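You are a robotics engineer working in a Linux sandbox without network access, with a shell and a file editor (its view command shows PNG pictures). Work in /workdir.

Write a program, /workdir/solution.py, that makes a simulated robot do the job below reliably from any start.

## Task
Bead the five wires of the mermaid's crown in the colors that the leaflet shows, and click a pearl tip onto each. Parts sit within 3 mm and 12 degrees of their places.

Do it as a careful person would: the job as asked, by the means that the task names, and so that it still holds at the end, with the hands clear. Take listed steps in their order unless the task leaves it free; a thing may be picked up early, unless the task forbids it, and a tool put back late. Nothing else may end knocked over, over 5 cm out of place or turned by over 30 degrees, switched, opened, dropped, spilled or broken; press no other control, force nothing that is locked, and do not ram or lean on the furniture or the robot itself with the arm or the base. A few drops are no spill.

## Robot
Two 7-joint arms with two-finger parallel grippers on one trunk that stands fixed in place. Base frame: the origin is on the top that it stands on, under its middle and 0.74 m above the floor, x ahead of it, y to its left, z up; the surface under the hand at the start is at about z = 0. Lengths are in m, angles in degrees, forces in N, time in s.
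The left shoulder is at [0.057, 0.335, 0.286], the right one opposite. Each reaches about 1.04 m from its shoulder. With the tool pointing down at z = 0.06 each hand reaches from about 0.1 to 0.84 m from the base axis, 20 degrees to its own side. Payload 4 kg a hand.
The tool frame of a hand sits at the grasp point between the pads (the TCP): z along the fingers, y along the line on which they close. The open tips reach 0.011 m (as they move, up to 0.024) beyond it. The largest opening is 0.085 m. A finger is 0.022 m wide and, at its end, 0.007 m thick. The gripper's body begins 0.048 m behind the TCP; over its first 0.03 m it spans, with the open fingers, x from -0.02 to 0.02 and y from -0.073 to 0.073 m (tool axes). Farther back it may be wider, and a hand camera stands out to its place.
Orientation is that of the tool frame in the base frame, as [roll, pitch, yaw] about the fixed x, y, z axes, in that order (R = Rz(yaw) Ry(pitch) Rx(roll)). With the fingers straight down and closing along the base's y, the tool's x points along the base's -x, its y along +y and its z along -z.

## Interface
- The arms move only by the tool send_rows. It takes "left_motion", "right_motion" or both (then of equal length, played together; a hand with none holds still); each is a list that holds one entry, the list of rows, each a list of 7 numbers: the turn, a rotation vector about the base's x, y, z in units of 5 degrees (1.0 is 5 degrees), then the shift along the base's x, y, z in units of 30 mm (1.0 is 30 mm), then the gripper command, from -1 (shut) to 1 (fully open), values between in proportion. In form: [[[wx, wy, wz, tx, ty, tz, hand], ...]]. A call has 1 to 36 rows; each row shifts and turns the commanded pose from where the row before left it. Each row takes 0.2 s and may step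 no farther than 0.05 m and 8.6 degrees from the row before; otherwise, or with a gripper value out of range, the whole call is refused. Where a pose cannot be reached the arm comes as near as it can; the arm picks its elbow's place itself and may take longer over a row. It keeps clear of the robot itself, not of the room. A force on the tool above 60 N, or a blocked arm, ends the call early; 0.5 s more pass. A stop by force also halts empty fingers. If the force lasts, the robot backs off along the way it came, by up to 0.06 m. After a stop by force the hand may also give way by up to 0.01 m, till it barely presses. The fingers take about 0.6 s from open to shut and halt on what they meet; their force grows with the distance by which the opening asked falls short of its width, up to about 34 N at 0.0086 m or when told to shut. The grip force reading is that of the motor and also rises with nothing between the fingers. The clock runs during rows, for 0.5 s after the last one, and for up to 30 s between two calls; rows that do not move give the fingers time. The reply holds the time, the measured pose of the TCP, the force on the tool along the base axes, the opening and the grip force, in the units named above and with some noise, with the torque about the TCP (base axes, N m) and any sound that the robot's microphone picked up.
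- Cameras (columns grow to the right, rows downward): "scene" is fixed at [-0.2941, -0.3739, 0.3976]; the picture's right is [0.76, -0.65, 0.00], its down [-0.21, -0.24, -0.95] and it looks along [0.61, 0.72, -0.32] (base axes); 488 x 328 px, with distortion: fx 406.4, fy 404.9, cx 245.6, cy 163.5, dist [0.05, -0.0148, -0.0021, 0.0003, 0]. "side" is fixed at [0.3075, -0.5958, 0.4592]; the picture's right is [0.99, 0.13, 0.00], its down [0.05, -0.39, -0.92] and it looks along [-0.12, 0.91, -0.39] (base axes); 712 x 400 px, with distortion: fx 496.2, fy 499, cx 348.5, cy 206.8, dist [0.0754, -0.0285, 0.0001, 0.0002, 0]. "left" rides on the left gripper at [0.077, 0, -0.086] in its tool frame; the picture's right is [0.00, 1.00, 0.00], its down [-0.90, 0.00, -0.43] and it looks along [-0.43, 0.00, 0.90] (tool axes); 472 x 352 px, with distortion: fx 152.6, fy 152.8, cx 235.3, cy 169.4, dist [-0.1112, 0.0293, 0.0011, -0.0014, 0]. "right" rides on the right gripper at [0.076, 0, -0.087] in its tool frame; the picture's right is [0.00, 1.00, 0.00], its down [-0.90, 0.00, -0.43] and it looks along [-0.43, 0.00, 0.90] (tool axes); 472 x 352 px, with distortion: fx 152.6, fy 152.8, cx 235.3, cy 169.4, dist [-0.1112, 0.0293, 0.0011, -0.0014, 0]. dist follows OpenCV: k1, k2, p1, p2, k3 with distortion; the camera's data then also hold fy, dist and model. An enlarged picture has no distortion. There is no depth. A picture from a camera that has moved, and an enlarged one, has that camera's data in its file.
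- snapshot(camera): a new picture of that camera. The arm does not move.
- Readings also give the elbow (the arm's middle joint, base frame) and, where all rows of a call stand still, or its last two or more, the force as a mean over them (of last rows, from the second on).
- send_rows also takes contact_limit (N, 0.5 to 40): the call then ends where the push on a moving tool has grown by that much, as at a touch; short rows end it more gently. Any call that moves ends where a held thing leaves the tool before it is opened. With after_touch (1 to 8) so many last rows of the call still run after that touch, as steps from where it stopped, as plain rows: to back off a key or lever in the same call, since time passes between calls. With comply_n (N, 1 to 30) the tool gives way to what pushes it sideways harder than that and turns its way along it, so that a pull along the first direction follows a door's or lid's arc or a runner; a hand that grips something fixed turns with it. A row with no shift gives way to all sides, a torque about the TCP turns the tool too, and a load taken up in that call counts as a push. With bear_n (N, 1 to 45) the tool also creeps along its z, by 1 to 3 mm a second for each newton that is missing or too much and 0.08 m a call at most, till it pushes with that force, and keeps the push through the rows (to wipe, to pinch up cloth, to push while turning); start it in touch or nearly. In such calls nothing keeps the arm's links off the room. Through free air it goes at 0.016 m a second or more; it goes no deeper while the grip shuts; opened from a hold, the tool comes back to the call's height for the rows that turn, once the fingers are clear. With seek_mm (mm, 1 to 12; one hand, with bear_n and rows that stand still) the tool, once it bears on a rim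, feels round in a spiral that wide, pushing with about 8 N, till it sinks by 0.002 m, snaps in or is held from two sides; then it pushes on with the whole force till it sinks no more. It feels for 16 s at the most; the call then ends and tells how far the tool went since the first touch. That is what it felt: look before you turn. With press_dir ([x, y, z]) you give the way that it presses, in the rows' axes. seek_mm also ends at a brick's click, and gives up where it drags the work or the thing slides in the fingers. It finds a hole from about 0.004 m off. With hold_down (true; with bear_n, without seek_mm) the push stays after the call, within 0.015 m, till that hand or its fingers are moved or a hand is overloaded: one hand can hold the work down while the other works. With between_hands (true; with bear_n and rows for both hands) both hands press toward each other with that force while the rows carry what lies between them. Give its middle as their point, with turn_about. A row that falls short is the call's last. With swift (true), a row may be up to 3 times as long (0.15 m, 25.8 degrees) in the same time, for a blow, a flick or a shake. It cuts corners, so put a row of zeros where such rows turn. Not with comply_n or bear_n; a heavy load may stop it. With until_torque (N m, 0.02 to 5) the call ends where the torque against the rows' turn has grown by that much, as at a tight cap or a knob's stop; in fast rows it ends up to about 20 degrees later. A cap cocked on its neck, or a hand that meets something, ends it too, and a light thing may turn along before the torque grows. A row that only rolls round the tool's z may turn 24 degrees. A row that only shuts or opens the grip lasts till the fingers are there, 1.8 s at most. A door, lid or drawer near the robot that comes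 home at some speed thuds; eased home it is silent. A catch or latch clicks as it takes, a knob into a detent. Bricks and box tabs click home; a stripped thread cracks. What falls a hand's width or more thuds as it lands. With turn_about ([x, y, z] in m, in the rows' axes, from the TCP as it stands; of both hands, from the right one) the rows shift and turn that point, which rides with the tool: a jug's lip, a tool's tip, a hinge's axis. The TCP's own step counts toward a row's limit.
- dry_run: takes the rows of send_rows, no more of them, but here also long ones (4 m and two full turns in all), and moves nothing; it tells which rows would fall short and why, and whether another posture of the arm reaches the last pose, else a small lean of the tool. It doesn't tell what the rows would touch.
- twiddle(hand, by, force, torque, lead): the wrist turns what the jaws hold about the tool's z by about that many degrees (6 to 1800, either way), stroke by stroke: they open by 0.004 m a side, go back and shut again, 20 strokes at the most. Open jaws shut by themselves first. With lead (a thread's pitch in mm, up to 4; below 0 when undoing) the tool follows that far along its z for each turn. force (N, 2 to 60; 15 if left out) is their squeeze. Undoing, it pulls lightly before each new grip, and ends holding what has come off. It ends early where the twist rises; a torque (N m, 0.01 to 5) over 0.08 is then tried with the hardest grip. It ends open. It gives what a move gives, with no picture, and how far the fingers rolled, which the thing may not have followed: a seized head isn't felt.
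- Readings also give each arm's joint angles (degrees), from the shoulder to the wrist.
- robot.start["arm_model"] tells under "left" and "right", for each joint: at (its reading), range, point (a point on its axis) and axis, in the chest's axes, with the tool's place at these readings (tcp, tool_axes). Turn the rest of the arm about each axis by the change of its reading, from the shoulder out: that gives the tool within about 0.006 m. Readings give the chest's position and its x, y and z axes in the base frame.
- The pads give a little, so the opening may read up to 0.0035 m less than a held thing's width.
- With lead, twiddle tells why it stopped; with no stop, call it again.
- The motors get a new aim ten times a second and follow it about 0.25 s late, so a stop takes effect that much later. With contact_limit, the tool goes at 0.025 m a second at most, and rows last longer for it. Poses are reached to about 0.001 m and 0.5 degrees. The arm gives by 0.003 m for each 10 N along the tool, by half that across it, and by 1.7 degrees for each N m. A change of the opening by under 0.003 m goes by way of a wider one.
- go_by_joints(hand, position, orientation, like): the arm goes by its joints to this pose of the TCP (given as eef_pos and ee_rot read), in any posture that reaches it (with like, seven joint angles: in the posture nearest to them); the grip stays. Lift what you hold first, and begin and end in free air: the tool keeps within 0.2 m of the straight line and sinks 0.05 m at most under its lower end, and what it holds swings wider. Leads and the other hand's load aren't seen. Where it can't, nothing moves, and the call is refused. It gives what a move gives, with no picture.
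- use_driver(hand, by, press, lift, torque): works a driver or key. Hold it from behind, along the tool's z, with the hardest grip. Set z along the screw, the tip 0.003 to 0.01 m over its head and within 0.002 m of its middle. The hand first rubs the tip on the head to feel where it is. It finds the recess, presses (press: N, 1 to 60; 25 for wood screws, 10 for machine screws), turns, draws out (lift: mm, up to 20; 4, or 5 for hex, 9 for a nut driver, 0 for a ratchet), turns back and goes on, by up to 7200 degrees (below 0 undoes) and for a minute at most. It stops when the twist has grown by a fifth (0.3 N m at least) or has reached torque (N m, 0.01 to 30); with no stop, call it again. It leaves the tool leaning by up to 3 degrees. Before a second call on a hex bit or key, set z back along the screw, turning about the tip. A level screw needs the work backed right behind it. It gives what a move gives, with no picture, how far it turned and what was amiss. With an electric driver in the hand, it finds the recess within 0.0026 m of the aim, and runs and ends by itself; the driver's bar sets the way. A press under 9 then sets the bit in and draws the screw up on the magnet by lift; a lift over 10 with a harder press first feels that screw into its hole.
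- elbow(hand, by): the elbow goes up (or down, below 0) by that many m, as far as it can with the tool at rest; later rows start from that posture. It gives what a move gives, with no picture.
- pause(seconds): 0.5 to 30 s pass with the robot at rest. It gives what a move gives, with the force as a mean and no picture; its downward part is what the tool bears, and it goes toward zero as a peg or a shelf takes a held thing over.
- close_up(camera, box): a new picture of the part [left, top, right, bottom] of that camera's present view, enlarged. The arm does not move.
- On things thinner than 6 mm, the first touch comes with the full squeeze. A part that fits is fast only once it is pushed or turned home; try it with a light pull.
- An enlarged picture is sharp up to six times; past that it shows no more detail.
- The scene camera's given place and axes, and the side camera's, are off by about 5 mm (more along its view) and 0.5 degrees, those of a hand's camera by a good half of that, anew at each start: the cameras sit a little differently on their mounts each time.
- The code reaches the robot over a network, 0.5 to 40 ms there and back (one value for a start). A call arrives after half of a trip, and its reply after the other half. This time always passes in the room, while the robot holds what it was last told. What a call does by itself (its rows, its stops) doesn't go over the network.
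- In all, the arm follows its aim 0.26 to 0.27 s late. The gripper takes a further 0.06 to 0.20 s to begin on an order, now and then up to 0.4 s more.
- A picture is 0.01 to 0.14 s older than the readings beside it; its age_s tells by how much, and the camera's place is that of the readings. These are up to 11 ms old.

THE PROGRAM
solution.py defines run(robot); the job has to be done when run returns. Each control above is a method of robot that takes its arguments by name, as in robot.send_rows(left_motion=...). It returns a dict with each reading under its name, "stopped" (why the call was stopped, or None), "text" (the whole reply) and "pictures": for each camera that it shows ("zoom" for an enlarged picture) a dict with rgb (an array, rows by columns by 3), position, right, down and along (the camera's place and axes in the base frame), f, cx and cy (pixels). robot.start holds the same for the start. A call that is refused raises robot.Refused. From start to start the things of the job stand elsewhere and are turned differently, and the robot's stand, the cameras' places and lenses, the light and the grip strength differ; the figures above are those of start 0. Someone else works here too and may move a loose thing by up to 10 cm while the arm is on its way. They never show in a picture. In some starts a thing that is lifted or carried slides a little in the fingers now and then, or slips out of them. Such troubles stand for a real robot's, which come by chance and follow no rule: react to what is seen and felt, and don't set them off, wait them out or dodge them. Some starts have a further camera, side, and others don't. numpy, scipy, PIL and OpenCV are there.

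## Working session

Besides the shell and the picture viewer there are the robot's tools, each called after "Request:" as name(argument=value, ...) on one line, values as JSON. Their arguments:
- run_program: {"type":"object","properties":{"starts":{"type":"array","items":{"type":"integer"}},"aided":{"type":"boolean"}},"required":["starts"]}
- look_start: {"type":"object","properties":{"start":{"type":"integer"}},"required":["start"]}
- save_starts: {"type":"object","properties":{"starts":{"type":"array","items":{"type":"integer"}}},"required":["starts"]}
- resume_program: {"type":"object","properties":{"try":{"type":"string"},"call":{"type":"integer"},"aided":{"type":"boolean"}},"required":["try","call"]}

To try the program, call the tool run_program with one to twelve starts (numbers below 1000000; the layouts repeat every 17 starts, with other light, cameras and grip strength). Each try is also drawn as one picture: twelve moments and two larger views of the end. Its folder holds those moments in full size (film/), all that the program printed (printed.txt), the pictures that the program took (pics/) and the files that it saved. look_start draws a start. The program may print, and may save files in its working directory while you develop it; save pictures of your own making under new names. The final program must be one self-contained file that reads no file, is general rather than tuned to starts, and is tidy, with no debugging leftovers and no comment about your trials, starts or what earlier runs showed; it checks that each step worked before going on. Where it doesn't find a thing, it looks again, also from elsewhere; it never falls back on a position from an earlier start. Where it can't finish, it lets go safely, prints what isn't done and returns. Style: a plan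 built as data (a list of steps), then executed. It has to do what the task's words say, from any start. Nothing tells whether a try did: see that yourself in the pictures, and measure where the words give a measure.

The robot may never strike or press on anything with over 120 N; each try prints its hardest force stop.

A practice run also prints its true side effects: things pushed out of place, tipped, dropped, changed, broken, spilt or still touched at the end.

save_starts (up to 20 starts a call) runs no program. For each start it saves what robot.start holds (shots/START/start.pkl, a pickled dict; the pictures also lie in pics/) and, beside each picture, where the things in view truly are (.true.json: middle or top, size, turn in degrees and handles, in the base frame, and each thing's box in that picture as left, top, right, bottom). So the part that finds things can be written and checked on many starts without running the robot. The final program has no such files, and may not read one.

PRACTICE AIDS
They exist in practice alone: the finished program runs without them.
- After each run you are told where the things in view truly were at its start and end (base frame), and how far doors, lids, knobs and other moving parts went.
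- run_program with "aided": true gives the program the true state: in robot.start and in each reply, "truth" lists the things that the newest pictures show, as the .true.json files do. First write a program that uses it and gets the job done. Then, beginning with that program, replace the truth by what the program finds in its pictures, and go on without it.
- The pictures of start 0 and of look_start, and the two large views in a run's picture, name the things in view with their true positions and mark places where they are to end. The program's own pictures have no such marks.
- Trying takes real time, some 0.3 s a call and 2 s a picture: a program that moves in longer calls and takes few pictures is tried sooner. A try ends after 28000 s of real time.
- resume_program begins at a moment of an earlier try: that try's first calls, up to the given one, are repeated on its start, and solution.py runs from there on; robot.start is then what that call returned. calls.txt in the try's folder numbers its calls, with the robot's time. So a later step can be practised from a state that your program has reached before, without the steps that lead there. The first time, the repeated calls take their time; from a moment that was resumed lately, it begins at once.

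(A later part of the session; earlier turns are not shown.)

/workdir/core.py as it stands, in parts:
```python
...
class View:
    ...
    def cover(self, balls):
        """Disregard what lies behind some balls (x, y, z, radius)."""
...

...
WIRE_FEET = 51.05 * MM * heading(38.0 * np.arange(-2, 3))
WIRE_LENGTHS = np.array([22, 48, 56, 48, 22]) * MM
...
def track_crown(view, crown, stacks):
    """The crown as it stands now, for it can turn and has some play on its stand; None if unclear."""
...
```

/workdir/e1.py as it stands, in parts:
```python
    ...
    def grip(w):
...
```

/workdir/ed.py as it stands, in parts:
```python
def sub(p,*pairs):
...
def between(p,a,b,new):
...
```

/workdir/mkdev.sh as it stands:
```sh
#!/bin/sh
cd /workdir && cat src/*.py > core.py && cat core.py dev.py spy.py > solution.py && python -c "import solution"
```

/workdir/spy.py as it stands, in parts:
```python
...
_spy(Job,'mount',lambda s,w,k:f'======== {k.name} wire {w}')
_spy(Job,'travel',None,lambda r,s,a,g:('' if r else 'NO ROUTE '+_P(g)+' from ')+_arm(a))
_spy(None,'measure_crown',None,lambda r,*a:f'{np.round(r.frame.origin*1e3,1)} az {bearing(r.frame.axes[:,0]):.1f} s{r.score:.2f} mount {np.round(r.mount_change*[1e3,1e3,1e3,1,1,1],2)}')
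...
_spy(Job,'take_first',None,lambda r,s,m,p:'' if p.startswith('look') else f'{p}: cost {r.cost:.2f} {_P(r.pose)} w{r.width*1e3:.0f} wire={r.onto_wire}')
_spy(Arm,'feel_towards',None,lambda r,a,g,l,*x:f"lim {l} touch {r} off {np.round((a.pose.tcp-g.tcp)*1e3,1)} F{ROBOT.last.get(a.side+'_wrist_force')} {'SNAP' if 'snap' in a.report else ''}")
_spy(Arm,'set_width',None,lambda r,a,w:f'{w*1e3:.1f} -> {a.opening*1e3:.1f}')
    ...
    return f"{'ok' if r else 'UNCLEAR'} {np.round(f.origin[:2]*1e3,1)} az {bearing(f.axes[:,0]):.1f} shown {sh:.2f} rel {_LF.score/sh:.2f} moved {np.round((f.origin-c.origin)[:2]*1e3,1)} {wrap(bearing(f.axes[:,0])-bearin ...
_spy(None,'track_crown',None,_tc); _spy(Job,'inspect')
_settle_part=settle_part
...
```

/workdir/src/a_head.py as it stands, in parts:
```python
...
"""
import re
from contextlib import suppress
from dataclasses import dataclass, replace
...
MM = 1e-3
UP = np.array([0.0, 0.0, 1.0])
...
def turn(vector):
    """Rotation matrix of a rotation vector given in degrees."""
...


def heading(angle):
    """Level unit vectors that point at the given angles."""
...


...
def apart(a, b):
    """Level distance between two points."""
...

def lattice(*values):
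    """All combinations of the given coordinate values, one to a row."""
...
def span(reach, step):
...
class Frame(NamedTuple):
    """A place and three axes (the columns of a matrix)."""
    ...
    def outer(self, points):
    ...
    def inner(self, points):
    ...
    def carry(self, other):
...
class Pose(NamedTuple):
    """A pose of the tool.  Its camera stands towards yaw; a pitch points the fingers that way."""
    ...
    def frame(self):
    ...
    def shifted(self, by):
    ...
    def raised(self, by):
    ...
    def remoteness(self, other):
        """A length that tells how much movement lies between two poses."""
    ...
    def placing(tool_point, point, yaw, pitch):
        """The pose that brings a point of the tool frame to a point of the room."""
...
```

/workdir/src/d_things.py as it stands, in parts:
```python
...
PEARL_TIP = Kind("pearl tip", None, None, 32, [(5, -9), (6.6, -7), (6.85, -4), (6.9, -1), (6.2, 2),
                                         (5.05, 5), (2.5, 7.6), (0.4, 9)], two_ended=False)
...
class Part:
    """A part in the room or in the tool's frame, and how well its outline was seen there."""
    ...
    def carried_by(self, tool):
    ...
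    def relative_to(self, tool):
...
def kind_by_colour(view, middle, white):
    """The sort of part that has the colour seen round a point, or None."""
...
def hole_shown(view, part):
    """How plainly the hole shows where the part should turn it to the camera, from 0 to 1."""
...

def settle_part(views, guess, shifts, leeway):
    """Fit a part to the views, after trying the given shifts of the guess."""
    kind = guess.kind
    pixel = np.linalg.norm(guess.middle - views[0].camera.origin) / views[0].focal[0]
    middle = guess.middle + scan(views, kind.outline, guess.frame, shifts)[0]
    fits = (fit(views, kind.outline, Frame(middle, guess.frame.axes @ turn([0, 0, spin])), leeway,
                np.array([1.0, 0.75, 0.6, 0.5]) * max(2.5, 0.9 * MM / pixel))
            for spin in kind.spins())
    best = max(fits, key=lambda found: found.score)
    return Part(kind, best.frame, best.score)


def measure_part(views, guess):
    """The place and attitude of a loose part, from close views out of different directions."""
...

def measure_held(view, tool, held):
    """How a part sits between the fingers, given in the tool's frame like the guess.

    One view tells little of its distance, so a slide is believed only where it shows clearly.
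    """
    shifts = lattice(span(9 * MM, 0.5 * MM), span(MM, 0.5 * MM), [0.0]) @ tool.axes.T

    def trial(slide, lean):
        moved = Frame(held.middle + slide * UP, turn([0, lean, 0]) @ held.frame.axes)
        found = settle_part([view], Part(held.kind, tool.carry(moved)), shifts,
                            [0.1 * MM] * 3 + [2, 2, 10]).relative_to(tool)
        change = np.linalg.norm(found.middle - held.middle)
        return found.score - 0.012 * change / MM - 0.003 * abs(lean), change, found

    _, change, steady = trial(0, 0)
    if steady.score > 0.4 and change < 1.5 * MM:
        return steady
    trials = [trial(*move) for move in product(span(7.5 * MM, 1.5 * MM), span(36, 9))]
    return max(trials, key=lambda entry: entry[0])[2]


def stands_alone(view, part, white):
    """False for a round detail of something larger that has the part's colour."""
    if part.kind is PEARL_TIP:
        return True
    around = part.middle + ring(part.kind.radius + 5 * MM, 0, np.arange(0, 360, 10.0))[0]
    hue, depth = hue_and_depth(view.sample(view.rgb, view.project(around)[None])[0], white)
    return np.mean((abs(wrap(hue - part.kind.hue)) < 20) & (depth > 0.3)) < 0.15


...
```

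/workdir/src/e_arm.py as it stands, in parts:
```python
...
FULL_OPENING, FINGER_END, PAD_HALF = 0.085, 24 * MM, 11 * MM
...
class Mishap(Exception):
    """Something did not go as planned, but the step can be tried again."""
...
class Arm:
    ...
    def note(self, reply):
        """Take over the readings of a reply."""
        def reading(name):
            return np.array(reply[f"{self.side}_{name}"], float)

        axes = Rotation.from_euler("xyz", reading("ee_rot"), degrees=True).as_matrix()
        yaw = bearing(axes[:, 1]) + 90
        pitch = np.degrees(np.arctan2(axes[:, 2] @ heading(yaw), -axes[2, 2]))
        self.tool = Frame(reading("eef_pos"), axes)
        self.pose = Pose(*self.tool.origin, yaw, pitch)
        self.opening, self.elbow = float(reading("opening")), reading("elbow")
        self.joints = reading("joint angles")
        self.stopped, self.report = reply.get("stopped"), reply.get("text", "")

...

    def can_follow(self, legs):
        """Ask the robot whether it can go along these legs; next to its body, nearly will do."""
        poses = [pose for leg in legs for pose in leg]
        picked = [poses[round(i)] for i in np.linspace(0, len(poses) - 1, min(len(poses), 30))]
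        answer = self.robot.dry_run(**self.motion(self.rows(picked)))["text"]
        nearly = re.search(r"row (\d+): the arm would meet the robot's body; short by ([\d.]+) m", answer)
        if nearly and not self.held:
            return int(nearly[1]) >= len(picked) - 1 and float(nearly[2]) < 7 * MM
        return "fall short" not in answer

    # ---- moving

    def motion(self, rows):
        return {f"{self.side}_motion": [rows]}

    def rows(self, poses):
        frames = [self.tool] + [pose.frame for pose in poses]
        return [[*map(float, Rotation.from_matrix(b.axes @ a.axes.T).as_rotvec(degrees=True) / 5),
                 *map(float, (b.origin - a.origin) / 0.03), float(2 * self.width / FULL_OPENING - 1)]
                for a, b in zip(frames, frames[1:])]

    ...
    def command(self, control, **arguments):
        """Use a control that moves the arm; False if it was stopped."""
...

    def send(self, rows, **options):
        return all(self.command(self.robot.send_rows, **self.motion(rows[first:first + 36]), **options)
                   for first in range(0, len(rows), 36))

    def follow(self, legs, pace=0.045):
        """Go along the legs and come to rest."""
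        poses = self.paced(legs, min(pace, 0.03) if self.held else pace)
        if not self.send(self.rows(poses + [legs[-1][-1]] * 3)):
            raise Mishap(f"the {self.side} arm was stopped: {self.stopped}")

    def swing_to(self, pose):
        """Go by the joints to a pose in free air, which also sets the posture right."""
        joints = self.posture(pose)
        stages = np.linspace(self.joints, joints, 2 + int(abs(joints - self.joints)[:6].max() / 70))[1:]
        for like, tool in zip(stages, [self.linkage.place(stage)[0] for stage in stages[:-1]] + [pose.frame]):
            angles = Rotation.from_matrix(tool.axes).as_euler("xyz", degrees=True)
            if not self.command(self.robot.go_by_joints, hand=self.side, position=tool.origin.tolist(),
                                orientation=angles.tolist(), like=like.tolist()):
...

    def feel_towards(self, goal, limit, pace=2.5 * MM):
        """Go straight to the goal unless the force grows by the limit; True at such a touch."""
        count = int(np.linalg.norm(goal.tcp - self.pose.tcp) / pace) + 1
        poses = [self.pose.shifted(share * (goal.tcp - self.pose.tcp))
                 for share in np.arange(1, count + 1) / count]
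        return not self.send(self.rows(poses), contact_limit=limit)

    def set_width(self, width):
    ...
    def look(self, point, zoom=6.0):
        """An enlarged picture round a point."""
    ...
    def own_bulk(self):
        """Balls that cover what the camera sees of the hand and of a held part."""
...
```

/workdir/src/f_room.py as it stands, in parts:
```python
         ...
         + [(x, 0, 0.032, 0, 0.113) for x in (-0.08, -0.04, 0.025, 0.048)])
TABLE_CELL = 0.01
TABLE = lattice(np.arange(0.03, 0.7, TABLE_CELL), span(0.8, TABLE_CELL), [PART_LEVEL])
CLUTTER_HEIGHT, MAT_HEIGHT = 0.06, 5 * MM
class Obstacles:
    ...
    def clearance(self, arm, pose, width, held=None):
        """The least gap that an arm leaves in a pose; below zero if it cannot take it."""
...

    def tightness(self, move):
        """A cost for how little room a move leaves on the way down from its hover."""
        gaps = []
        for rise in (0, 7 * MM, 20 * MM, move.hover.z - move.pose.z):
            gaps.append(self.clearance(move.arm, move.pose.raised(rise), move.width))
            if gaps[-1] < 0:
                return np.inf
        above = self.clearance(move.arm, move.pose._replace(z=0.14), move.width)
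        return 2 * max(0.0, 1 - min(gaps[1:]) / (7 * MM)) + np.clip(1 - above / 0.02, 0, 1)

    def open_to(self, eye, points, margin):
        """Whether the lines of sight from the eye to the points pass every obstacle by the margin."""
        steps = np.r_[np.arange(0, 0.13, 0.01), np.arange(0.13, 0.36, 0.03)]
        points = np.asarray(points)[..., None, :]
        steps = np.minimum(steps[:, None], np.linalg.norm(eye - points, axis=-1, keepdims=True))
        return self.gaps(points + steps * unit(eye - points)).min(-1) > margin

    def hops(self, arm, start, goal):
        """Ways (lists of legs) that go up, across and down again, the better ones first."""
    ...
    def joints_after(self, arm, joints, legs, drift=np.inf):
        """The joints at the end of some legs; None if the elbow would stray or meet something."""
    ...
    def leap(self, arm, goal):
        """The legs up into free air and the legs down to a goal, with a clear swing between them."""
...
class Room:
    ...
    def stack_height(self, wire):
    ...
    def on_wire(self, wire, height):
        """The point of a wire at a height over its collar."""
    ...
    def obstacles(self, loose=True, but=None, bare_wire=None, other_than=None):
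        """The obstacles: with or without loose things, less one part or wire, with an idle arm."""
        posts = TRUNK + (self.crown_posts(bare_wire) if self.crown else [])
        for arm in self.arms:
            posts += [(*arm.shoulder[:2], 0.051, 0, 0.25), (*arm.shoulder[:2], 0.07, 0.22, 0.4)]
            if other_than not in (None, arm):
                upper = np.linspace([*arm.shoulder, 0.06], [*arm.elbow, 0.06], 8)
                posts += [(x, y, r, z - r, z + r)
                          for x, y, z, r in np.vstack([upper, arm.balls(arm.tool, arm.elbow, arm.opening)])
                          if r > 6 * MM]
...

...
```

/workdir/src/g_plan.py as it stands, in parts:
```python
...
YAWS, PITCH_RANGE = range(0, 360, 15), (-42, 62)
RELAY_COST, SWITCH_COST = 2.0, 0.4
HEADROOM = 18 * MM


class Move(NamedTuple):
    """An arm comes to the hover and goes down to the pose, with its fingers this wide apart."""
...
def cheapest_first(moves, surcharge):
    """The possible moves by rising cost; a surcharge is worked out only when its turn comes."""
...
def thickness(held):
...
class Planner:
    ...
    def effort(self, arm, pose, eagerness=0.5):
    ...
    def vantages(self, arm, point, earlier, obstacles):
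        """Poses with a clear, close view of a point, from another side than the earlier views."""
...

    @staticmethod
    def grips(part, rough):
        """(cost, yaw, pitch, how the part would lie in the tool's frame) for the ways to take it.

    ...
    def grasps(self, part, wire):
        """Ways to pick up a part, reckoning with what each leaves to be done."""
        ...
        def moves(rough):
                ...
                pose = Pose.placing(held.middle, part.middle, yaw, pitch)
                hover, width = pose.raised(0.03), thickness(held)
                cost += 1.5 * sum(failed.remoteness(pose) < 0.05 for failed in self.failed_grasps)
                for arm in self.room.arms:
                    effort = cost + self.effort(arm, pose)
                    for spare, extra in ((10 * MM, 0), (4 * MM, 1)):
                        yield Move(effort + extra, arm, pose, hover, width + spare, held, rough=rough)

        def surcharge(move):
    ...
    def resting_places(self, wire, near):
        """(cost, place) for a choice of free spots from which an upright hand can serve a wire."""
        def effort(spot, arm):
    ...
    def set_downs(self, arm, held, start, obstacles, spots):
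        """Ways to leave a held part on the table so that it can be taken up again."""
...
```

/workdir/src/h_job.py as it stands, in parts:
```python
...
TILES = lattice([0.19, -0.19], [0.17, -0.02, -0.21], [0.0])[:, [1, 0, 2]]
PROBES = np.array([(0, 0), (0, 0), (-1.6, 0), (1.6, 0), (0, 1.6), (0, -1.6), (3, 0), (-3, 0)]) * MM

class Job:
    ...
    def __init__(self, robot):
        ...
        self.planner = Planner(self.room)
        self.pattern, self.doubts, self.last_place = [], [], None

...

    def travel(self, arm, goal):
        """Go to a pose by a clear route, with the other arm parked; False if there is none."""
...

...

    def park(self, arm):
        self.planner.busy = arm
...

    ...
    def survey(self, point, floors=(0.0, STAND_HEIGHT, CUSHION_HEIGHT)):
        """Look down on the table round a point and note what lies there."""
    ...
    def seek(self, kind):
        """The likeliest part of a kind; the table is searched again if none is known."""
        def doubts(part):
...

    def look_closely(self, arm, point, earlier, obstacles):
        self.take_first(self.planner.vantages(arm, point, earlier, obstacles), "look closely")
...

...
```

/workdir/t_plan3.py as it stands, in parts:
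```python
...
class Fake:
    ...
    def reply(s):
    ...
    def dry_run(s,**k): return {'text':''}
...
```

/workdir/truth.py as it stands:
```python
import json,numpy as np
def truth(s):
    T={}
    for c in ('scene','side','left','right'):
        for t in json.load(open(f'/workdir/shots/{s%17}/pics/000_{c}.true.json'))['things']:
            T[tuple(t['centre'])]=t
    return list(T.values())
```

```bash
cd /workdir && python - <<'E'
from ed import *
between('d_things.py','def measure_held','def stands_alone','''def measure_held(view, tool, held):
    """How a part sits between the fingers, given in the tool's frame like the guess.

    One view tells little of its distance, so a shift is put down mostly to a slide along the
    fingers, and a lean is believed only where it shows clearly.
    """
    slide = np.array([[1 / 3, 0, 1], [0, 1, 0]])
    shifts = lattice(span(9 * MM, 0.5 * MM), span(MM, 0.5 * MM)) @ slide @ tool.axes.T

    def trial(lean):
        guess = Part(held.kind, tool.carry(Frame(held.middle, turn([0, lean, 0]) @ held.frame.axes)))
        found = settle_part([view], guess, shifts, [0.1 * MM] * 3 + [2, 2, 10])
        change = 0.012 * np.linalg.norm(found.middle - guess.middle) / MM + 0.002 * abs(lean)
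        return found.score + 0.15 * hole_shown(view, found) - change - (0.1 if lean else 0), found

    return max(map(trial, span(36, 9)), key=lambda entry: entry[0])[1].relative_to(tool)


''')
between('e_arm.py','    def can_follow','    # ---- moving','''    def can_follow(self, legs):
        """Ask the robot whether it can go along these legs."""
        poses = [pose for leg in legs for pose in leg]
        picked = [poses[round(i)] for i in np.linspace(0, len(poses) - 1, min(len(poses), 30))]
        answer = self.robot.dry_run(**self.motion(self.rows(picked)))["text"]
        return "fall short" not in answer

''')
sub('e_arm.py','frames = [self.tool] + [pose.frame for pose in poses]','frames = [Frame(self.pose.tcp, self.tool.axes)] + [pose.frame for pose in poses]')
between('e_arm.py','    def send(self','    def follow','''    def send(self, rows, **options):
        """Play rows; False if they were stopped.

        Rows go on from where the arm was last aimed.  The arm comes to rest a little beside
        that point each time, so the pose that is kept follows the readings only in part.
        """
        for first in range(0, len(rows), 36):
            batch = np.array(rows[first:first + 36])
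            aim = self.pose.tcp + 0.03 * batch[:, 3:6].sum(0)
            if not self.command(self.robot.send_rows, **self.motion(batch.tolist()), **options):
                return False
            miss = aim - self.pose.tcp
            if np.linalg.norm(miss) < 2.5 * MM:
                self.pose = self.pose.shifted(0.7 * miss if batch[:, :6].any() else miss)
        return True

''')
between('e_arm.py','    def settle','    def feel_towards','')
sub('e_arm.py','''        self.stopped, self.report = reply.get("stopped"), reply.get("text", "")''','''        self.stopped, self.heard_click = reply.get("stopped"), "snap" in reply.get("text", "")''')
sub('a_head.py','import re\n','')
sub('f_room.py','''            posts += [(*arm.shoulder[:2], 0.051, 0, 0.25), (*arm.shoulder[:2], 0.07, 0.22, 0.4)]
''','''            posts += [(*arm.shoulder[:2], *size) for size in ARM_BASE]
''','TABLE_CELL = 0.01','ARM_BASE = [(0.051, 0, 0.25), (0.057, 0.035, 0.07), (0.062, 0.07, 0.14), (0.07, 0.22, 0.4)]\nTABLE_CELL = 0.01')
between('f_room.py','    def tightness','    def open_to','''    def tightness(self, move):
        """A cost for how little room a move leaves on the way down from its hover."""
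        gaps, way = [], move.hover.tcp - move.pose.tcp
        for rise in (0, 7 * MM, 20 * MM, way[2]):
            gaps.append(self.clearance(move.arm, move.pose.shifted(way * rise / way[2]), move.width))
            if gaps[-1] < 0:
                return np.inf
        above = self.clearance(move.arm, move.hover._replace(z=0.14), move.width)
        return 2 * max(0.0, 1 - min(gaps[1:]) / (7 * MM)) + np.clip(1 - above / 0.02, 0, 1)

''')
sub('g_plan.py','''                hover, width = pose.raised(0.03), thickness(held)
''','''                approaches = [(0, pose.raised(0.03))]
                if abs(pitch) > 20:
                    fingers = pose.frame.axes[:, 2]
                    approaches.append((0.5, pose.shifted(0.03 * fingers / fingers[2])))
''','''                    for spare, extra in ((10 * MM, 0), (4 * MM, 1)):
                        yield Move(effort + extra, arm, pose, hover, width + spare, held, rough=rough)
''','''                    for (slant, hover), (narrow, spare) in product(approaches, FINGER_ROOM):
                        yield Move(effort + slant + narrow, arm, pose, hover, thickness(held) + spare,
                                   held, rough=rough)
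''','HEADROOM = 18 * MM','HEADROOM = 18 * MM\nFINGER_ROOM = [(0, 10 * MM), (1, 4 * MM)]',
'''    @staticmethod
    def landings(held):''','''    def pressings(self, wire):
        """Ways to set one of the shut fingertips on the point of a wire's pearl tip."""
        point = self.room.on_wire(wire, self.room.stack_height(wire) + PEARL_TIP.height)
        poses = [Pose.placing([0, 3.5 * MM, FINGER_END], point, yaw, 0) for yaw in YAWS]
        moves = [Move(self.effort(arm, pose), arm, pose, pose.raised(0.025), 0)
                 for arm, pose in product(self.room.arms, poses)]
        return cheapest_first(moves, self.room.obstacles().tightness)

    @staticmethod
    def landings(held):''')
sub('h_job.py','PROBES = np.array([(0, 0), (0, 0), (-1.6, 0), (1.6, 0), (0, 1.6), (0, -1.6), (3, 0), (-3, 0)]) * MM','PROBES = np.array([0, 0, -1.3, 1.3]) * MM',
'self.pattern, self.doubts, self.last_place = [], [], None','self.pattern, self.doubts = [], []\n        self.last_place, self.clicked = None, False')
between('h_job.py','    def travel','    def park','''    def travel(self, arm, goal, onward=None):
        """Go to a pose by a clear route, with the other arm parked.

        False if there is none, or if the arm could not go on from there to an onward pose.
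        """
        def possible(legs):
            return arm.can_follow(legs + [[onward]] if onward else legs)

        if self.planner.busy not in (None, arm):
            self.park(self.planner.busy)
        self.planner.busy = arm
        obstacles = self.room.obstacles(other_than=arm)
        for legs in obstacles.hops(arm, arm.pose, goal)[:2]:
            if obstacles.joints_after(arm, arm.joints, legs, 0.07) is not None and possible(legs):
                arm.follow(legs)
                return True
        up, down = obstacles.leap(arm, goal) or (None, None)
        if down is None:
            return False
        if up:
            arm.follow(up)
        try:
            arm.swing_to(down[0][0])
        except arm.robot.Refused:
            return False
        if not possible(down):
            return False
        arm.follow(down)
        return True

    def take_first(self, moves, purpose):
        """Go to the hover of the first move that can be made, and return that move."""
        failed = []
        for move in islice(moves, 100):
            if all(move.hover.remoteness(other.hover) > 0.015 for other in failed if other.arm is move.arm):
                if not move.arm.held:
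                    move.arm.width = move.width
                if self.travel(move.arm, move.hover, move.pose):
                    return move
                failed.append(move)
        raise Mishap(f"there is no clear way to {purpose}")

''')
between('h_job.py','    def look_closely',None,'''    def look_closely(self, arm, point, earlier, obstacles, zoom=6.0):
        """A view of a point from another side than the earlier ones."""
        self.take_first(self.planner.vantages(arm, point, earlier, obstacles), "look closely")
        return arm.look(point, zoom)

    def inspect(self, arm, part):
        """Measure a loose part from two sides, or three if that leaves doubt."""
        obstacles, views = self.room.obstacles(but=part), []
        for _ in range(2):
            views.append(self.look_closely(arm, part.middle, views, obstacles))
        found = measure_part(views, part)
        if 0.3 < found.score < 0.52:
            with suppress(Mishap):
                views.append(self.look_closely(arm, found.middle, views, obstacles))
                found = measure_part(views, found)
        kinds = [kind_by_colour(view, found.middle, arm.white) for view in views]
        if found.score < 0.42 or part.kind not in kinds:
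            raise Mishap(f"the {part.kind.name} is not where it was")
        part.frame = found.frame

    def check_hold(self, arm):
        found = measure_held(arm.look(arm.tool.outer(arm.held.middle)), arm.tool, arm.held)
        if found.score < 0.3:
            raise Mishap(f"the {found.kind.name} does not show between the fingertips")
        arm.held = found

    def check_crown(self, arm, wire):
        """See how the crown stands now; False if the arm had to go elsewhere for that."""
        end, views = self.room.on_wire(wire, WIRE_LENGTHS[wire]), []
        while len(views) < 4:
            views.append(self.look_closely(arm, end, views, self.room.obstacles(bare_wire=wire), 3.0)
                         if views else arm.look(end, 3.0))
            views[-1].cover(arm.own_bulk())
            if found := track_crown(views[-1], self.room.crown, self.room.stacks):
                self.room.crown = found
                return len(views) == 1
        raise Mishap("the crown does not show clearly")

    def sits_on(self, wire, kind):
        """Whether a part is seen on a wire, right on top of those that were there before."""
        def place():
            return self.room.on_wire(wire, self.room.stack_height(wire) + kind.height / 2)

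        arm, views = self.planner.busy, []
        shifts = lattice(*[span(1.5 * MM, 0.5 * MM)] * 3)
        while len(views) < 3:
            if views or arm.pose.z > place()[2] + 0.12 or apart(arm.pose, place()) > 0.03:
                views.append(self.look_closely(arm, place(), views, self.room.obstacles(bare_wire=wire)))
                self.check_crown(arm, wire)
            else:
                views.append(arm.look(place()))
            found = settle_part(views[-1:], Part(kind, Frame(place(), np.eye(3))), shifts,
                                [0.5 * MM] * 3 + [3, 3, 10])
            if found.score > 0.42 and kind_by_colour(views[-1], found.middle, arm.white) is kind:
                return True
        return False

    # ---- handling parts

    @staticmethod
    def close_on(grasp, part):
        """Go down to a part, shut the fingers on it and come back to the hover."""
        arm, name = grasp.arm, part.kind.name
        if arm.feel_towards(grasp.pose, 4):
            arm.move(arm.pose.raised(MM))
        try:
            if arm.pose.z - grasp.pose.z > MAT_HEIGHT + 2 * MM:
                raise Mishap(f"the fingers did not get down to the {name}")
            middle = arm.tool.inner(part.middle) * [1, 0, 1]
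            arm.set_width(0)
            if not 8 * MM < arm.opening < thickness(grasp.held) + 3 * MM:
                arm.set_width(max(grasp.width, arm.opening + 4 * MM))
                raise Mishap(f"the fingers did not close on the {name}")
            arm.held, arm.grip = Part(part.kind, Frame(middle, grasp.held.frame.axes)), arm.opening
        finally:
            arm.move(grasp.hover)

    def fetch(self, kind, wire, slack):
        """Pick up a part of a kind; False if the grip is only good for moving it.

        A part that holds the fingers apart by more than the slack sits askew between them.
        """
        part = self.seek(kind)
        self.last_place = part.middle
        self.doubts.append(part.middle)
        likely = next(self.planner.grasps(part, wire), None)
        handy = min(self.arms, key=lambda arm: abs(apart(arm.shoulder, part.middle) - 0.4))
        self.inspect(likely.arm if likely else handy, part)
        grasp = self.take_first(self.planner.grasps(part, wire), f"the {kind.name}")
        self.planner.failed_grasps.append(grasp.pose)
        self.close_on(grasp, part)
        self.room.parts.remove(part)
        self.doubts.pop()
        self.planner.failed_grasps.pop()
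        return not grasp.rough and -3 * MM < grasp.arm.grip - thickness(grasp.held) < slack

    def bring(self, arm, wire):
        """Carry the held part over its wire, or over a free spot if it needs a better grip."""
        spots, shows_well = self.planner.resting_places(wire, arm.pose), True
        for _ in range(6):
            self.check_hold(arm)
            to_go = arm.tool.outer(arm.held.middle) - self.room.on_wire(wire, WIRE_LENGTHS[wire])
            if shows_well and np.linalg.norm(to_go) < HEADROOM + 0.03:
                shows_well = self.check_crown(arm, wire)
            outlets = self.planner.outlets(arm, arm.held, wire, arm.pose, self.room.obstacles(), spots)
            move = next(outlets, None)
            if move and arm.pose.remoteness(move.hover) < 0.016:
                return move
            self.take_first(chain([move] if move else [], outlets), f"put down the {arm.held.kind.name}")
        raise Mishap(f"the {arm.held.kind.name} does not keep still in the fingers")

    def let_go(self, move):
        """Open the fingers and go back up; returns the part as it was left."""
        arm = move.arm
        part, arm.held, arm.grip = arm.held.carried_by(arm.tool), None, None
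        self.last_place = part.middle
        arm.set_width(move.width)
        arm.move(arm.pose._replace(z=max(move.hover.z - 8 * MM, arm.pose.z + 0.03)))
        return part

    def set_down(self, move):
        arm = move.arm
        arm.move(move.hover)
        if not arm.feel_towards(move.pose.raised(8 * MM), 3, 4 * MM):
            arm.feel_towards(move.pose.raised(-2 * MM), 3, 1.2 * MM)
        if arm.stopped:
            arm.move(arm.pose.raised(MM))
        part = self.let_go(move)
        self.room.parts.append(replace(part, score=2.0) if part.tilt > 30
                               else Part(part.kind, Frame(part.middle, np.eye(3)), 2.0))

    def put_aside(self, arm):
        """Empty the hand just over a free spot, also if the part is wedged higher up in it."""
        spots = self.planner.resting_places(len(WIRE_FEET) // 2, arm.pose)
        moves = self.planner.set_downs(arm, arm.held, arm.pose, self.room.obstacles(), spots)
        self.set_down(self.take_first(moves, "a free spot"))

    @staticmethod
    def slide_on(arm, home, entry):
        """Lower a bead along its wire; False if it meets the wire's end at the entry instead."""
        arm.feel_towards(home, 6)
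        return arm.pose.z < entry - 7 * MM

    def click_on(self, arm, home, entry):
        """Feel a pearl tip onto its wire and press it home; False if it does not go on.

        Without a click, a tip that withstands a light pull is left on the wire.
        """
        arm.feel_towards(home, 5, 1.25 * MM)
        if arm.pose.z > entry - 2 * MM:
            return False
        for force in (14, 24):
            if not arm.heard_click:
                arm.feel_towards(home.raised(-12 * MM), force, 1.5 * MM)
        self.clicked = arm.heard_click
        return self.clicked or (abs(arm.pose.z - home.z) < 2 * MM
                                and arm.feel_towards(arm.pose.raised(4 * MM), 2.5, MM))

    def press_home(self, wire):
        """Press with a fingertip on a pearl tip that was let go without a click."""
        move = self.take_first(self.planner.pressings(wire), "press on the pearl tip")
        move.arm.feel_towards(move.pose.raised(-5 * MM), 16, 1.5 * MM)
        self.clicked = move.arm.heard_click
        move.arm.move(move.hover)

    def put_on(self, move, probe):
        """Put the held part on its wire, aiming off by the probe; False if it does not go on."""
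        arm, entry = move.arm, move.hover.z - HEADROOM
        home = move.pose.shifted(probe * heading(move.pose.yaw))
        go_on = self.click_on if arm.held.kind is PEARL_TIP else self.slide_on
        arm.move(home._replace(z=entry + 6 * MM))
        try:
            if not go_on(arm, home, entry):
                arm.move(arm.pose._replace(z=move.hover.z))
                return False
        except Mishap as mishap:
            print(f"On the wire, {mishap}.")
        self.let_go(move)
        return True

    def thread(self, arm, wire):
        """Put the held part on its wire; False if it needs a better grip."""
        for probe in PROBES:
            move = self.bring(arm, wire)
            if not move.onto_wire:
                self.set_down(move)
                break
            if self.put_on(move, probe):
                return True
        return False

    def deliver(self, wire, kind):
        """Get a part to its wire, by way of the table if it needs another grip or the other hand."""
        for slack in np.linspace(0.6 * MM, 2 * MM, 5):
            if self.holder:
                self.put_aside(self.holder)
            if self.fetch(kind, wire, slack) and self.thread(self.holder, wire):
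                return
        raise Mishap(f"the {kind.name} is not to be had in a good grip")

    def is_mounted(self, wire, kind):
        """Whether the part last let go has clicked home on the wire, or is seen in its place there."""
        if self.last_place is None or apart(self.last_place, self.room.on_wire(wire, 0)) > 0.02:
            return False
        if kind is PEARL_TIP and not self.clicked:
            self.press_home(wire)
        return self.clicked or self.sits_on(wire, kind)

    def mount(self, wire, kind):
        """Put a part on a wire, unless an earlier attempt has left it there after all."""
        if not self.is_mounted(wire, kind):
            self.deliver(wire, kind)
            if not self.is_mounted(wire, kind):
                raise Mishap(f"the {kind.name} is not on wire {wire + 1}")
        self.room.stacks[wire].append(kind)
        self.last_place, self.clicked = None, False

    def back_off(self, arm):
        """Draw the hand back a little, upwards or along its fingers, whichever leaves more room."""
        obstacles = self.room.obstacles()
        poses = [arm.pose.shifted(0.025 * way) for way in (UP, -arm.tool.axes[:, 2])]
        arm.move(max(poses, key=lambda pose: min(obstacles.clearance(arm, pose, arm.opening), 5 * MM)))

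    def recover(self):
        """After a mishap: get the fingers clear and empty, and see anew what lies where."""
        arm, place = self.planner.busy, self.last_place
        if arm and arm.held:
            place = self.last_place = arm.tool.outer(arm.held.middle)
        if arm and arm.pose.z < 0.12:
            self.back_off(arm)
        if self.holder:
            self.put_aside(self.holder)
            self.survey(self.last_place)
            self.last_place = place
        if place is not None:
            self.survey(place)
''')
E
sed -i "s/_spy(Job,'travel',None,lambda r,s,a,g:/_spy(Job,'travel',None,lambda r,s,a,g,*x:/; s/'SNAP' if 'snap' in a.report/'SNAP' if a.heard_click/; s/_spy(Job,'inspect')/_spy(Job,'inspect'); _spy(Job,'press_home',lambda *a:''); _spy(Job,'close_on'); Job.close_on=staticmethod(Job.close_on)/" spy.py; ./mkdev.sh; cat t_plan3.py
```

```text
from t_leaf import *
from truth import truth
import time,sys,copy
store=pickle.load(open('v/leaf.pkl','rb'))
K={k.name:k for k in BEADS+[PEARL_TIP]}
PAT=[(0,0),(1,1),(2,2),(3,1),(4,0),(1,2),(2,1),(3,2),(1,0),(2,2),(3,0),(2,3)]
PAT=[(w,BEADS[k]) for w,k in PAT]+[(w,PEARL_TIP) for w in range(5)]
class Fake:
    Refused=KeyError
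    def __init__(s,start):
        s.start=start; s.L={a:Linkage(start['arm_model'][a]) for a in('left','right')}
        s.q={a:np.array(start[a+'_joint angles'],float) for a in s.L}; s.op={a:0.085 for a in s.L}; s.t=0; s.leaps=0; s.log=[]
    def reply(s):
        r={'stopped':None,'text':''}
        for a,L in s.L.items():
            t,p,_=L.place(s.q[a]); r.update({a+'_eef_pos':t.origin,a+'_ee_rot':Rotation.from_matrix(t.axes).as_euler('xyz',degrees=True),a+'_opening':s.op[a],a+'_elbow':p[3],a+'_joint angles':s.q[a]})
        return r
    def dry_run(s,**k): return {'text':''}
    def send_rows(s,**k):
        for a,L in s.L.items():
            for row in k.get(a+'_motion',[[]])[0]:
                t=L.place(s.q[a])[0]; row=np.array(row)
                for h in (.5,1): s.q[a]=L.approach(s.q[a],Frame(t.origin+h*row[3:6]*.03,turn(h*row[:3]*5)@t.axes))
                s.op[a]=(row[6]+1)*.0425; s.t+=.2; s.log.append((a,s.q[a]))
        s.t+=.5
        return s.reply()
    def go_by_joints(s,hand,position,orientation,like):
        s.t+=1+abs(np.array(like)-s.q[hand]).max()/60; s.q[hand]=np.array(like); s.leaps+=1
        return s.reply()
def build(s):
    V,A,C=views(f'runs/009_start{s}',{'left':mount(s)}); T=[v for v in V if 4<v.zoom<4.4 and v.pose.z>0.3 and abs(v.pose.pitch)<5]
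    c,LF,W=store[s]; room=Room((A['left'],A['right'])); room.crown=Frame(c,turn([0,0,171])); room.leaflet=LF; room.wall=W
    for v in T: room.take_in(v,A[v.side].white,[0.0])
    return room
rng=np.random.default_rng(int(sys.argv[1]))
base={'A':build(0),'B':build(4),'3':build(3)}
import core
def tr(job,a,p):
    n=a.robot.leaps; ok=_tr(job,a,p)
    if not ok: job.note.append(f'NO{a.side[0]}{np.round(p,2)}')
    elif a.robot.leaps>n: job.note.append('^')
    return ok
_tr=Job.travel; Job.travel=tr
for s in map(int,sys.argv[2:]) if len(sys.argv)>2 else range(17):
    b=base['3' if s==3 else 'B' if s in(4,5,7,13,14) else 'A']
    rb=Fake(pickle.load(open(f'shots/{s}/start.pkl','rb'))); J=Job(rb); J.note=[]; room=J.room; P=J.planner
    def flush():
        o=''.join(J.note); J.note.clear(); return o
    t0=time.time(); J.raise_arms(); J.travel(J.left,LOOKOUTS[0]); out=['init'+flush()]
    room.leaflet,room.wall=b.leaflet,b.wall
    def cal(arm):
        middle=np.array([*b.crown.origin[:2],.05]); bp=np.array([0,0,17*MM]); sight=unit(bp-arm.mount.origin); n=0
        for twist,pitch,far in CROWN_VIEWS:
            pose=Pose.placing(bp+far*sight,middle,bearing(middle-arm.shoulder)+twist,pitch)
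            n+=bool(arm.strain(pose)<np.inf and J.travel(arm,pose))
        arm.calibrated=True; room.crown=b.crown; out.append(f'cal{n}'+flush())
    cal(J.left); c=room.crown.origin; J.travel(J.left,Pose(c[0]+.05,c[1]-.03,.38,0,25))
    for tile in TILES:
        if tile[1]<0 and not J.right.calibrated: cal(J.right)
        J.take_first(P.overlooks(c+tile),'x')
    out.append('survey'+flush()); room.coloured,room.bare=b.coloured,b.bare
    room.parts=[p for p in b.parts if p.kind.name[:2]=='gr']+[Part(K[t['name']],Frame(np.array(t['centre']),turn(t['tilt']*heading(rng.uniform(0,360))) if t['tilt']>8 else np.eye(3))) for t in truth(s) if t['name'] in K]
    for w,k in PAT:
        c=[p for p in room.parts if p.kind is k]
        if not c: room.stacks[w].append(k); continue
        part=J.seek(k); o=f'{k.name[:2]}'
        try:
          for it in range(4):
            g=next(P.grasps(part,w),None)
            if not g: o+=f'!NOGRASP{part.middle[:2]}'; room.parts.remove(part); break
            a=g.arm; V=[]
            for n in range(2):
                m=J.take_first(P.vantages(a,part.middle,V,room.obstacles(but=part)),'vant')
                v=Rb(); v.camera=m.pose.frame.carry(a.mount); V.append(v)
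            g=J.take_first(P.grasps(part,w),'grasp'); a=g.arm; a.move(g.pose)
            room.parts.remove(part); a.held=g.held; a.width=thickness(g.held); a.move(g.hover)
            m=J.take_first(P.outlets(a,g.held,w,a.pose,room.obstacles(),P.resting_places(w,a.pose)),'outlet')
            a.move(m.pose); a.held=None; a.width=m.width; a.move(m.hover)
            if not a.linkage.allows(a.joints): o+='!LIM'
            o+=flush()+f'{a.side[0].upper()}{g.pose.pitch:.0f}'+('' if m.onto_wire else f'>{m.pose.pitch:.0f}T{g.held.carried_by(m.pose.frame).tilt:.0f}>')+(f'({g.cost:.1f})' if g.cost>3 else '')
            if m.onto_wire: break
            q=g.held.carried_by(m.pose.frame); part=Part(k,Frame(q.middle*[1,1,0]+UP*k.height/2,np.eye(3)) if q.tilt<30 else q.frame,2.0); room.parts.append(part)
        except Mishap as e:
            o+=flush()+'!!'+str(e); a.held=None
            if part in room.parts: room.parts.remove(part)
        room.stacks[w].append(k); out.append(o)
    J.withdraw(); out.append('end'+flush())
    print(s,f'{time.time()-t0:.0f}s sim{rb.t:.0f}',' '.join(out),flush=True)
```

```bash
cd /workdir && sed -i 's/^def tr(job,a,p):/def tr(job,a,p,o=None):/; s/ok=_tr(job,a,p)/ok=_tr(job,a,p,o)/' t_plan3.py && (python t_plan3.py 1 7 0 2 3 4 5 6 8 > v/p1.txt 2>&1 & python t_plan3.py 1 9 10 11 12 13 14 15 16 1 > v/p2.txt 2>&1; wait); head -1 v/p1.txt; cat v/p1.txt v/p2.txt | awk '{printf "%s %s %s", $1,$2,$3; for(i=4;i<=NF;i++) if($i~/!|NO|\(/) printf " %s",$i; print ""}'
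```

```text
7 100s sim493 init cal7^^ cal7^^^ survey pu^^L8 teL0 yeL0 te^L-15>62T11>(4.8)^L0 pu^R0 yeR-8 teR0 yeR0 puL0 yeL0 puL0 pi^^L-32(4.0) peR-8 peR0 peR0 pe^L-20>62T12>(5.1)^L0 end
7 100s sim493 te^L-15>62T11>(4.8)^L0 pi^^L-32(4.0) pe^L-20>62T12>(5.1)^L0
0 65s sim444 peNOr[ ]^^R50(3.9)
2 34s sim429 yeR-24(3.0) peL-40(3.3)
3 27s sim437
4 26s sim431
5 24s sim423
6 29s sim444
8 31s sim464
9 114s sim446 pi^L-15>62T13>(5.2)L-8 pe^L-40(3.3)
10 37s sim441 pe^NOr[ ]NOr[ ]NOr[ ]NOr[ ]NOr[
11 27s sim434
12 30s sim442
13 29s sim445 pu^^^^^L40(4.4)
14 56s sim430 pu^^NOl[
15 30s sim458
16 30s sim432 piL-40(3.2) pe^L-40(4.7)
1 131s sim463 te^^NOl[ ]NOl[ ]NOl[ ]NOl[ ]NOl[ ]NOl[ ]NOl[ ]NOl[ ]NOl[ ]^L-40>42T10>(5.2)^L-8
```

```bash
cd /workdir && grep -c '!' v/p1.txt v/p2.txt; ./mkdev.sh
```

```text
v/p1.txt:0
v/p2.txt:0
```

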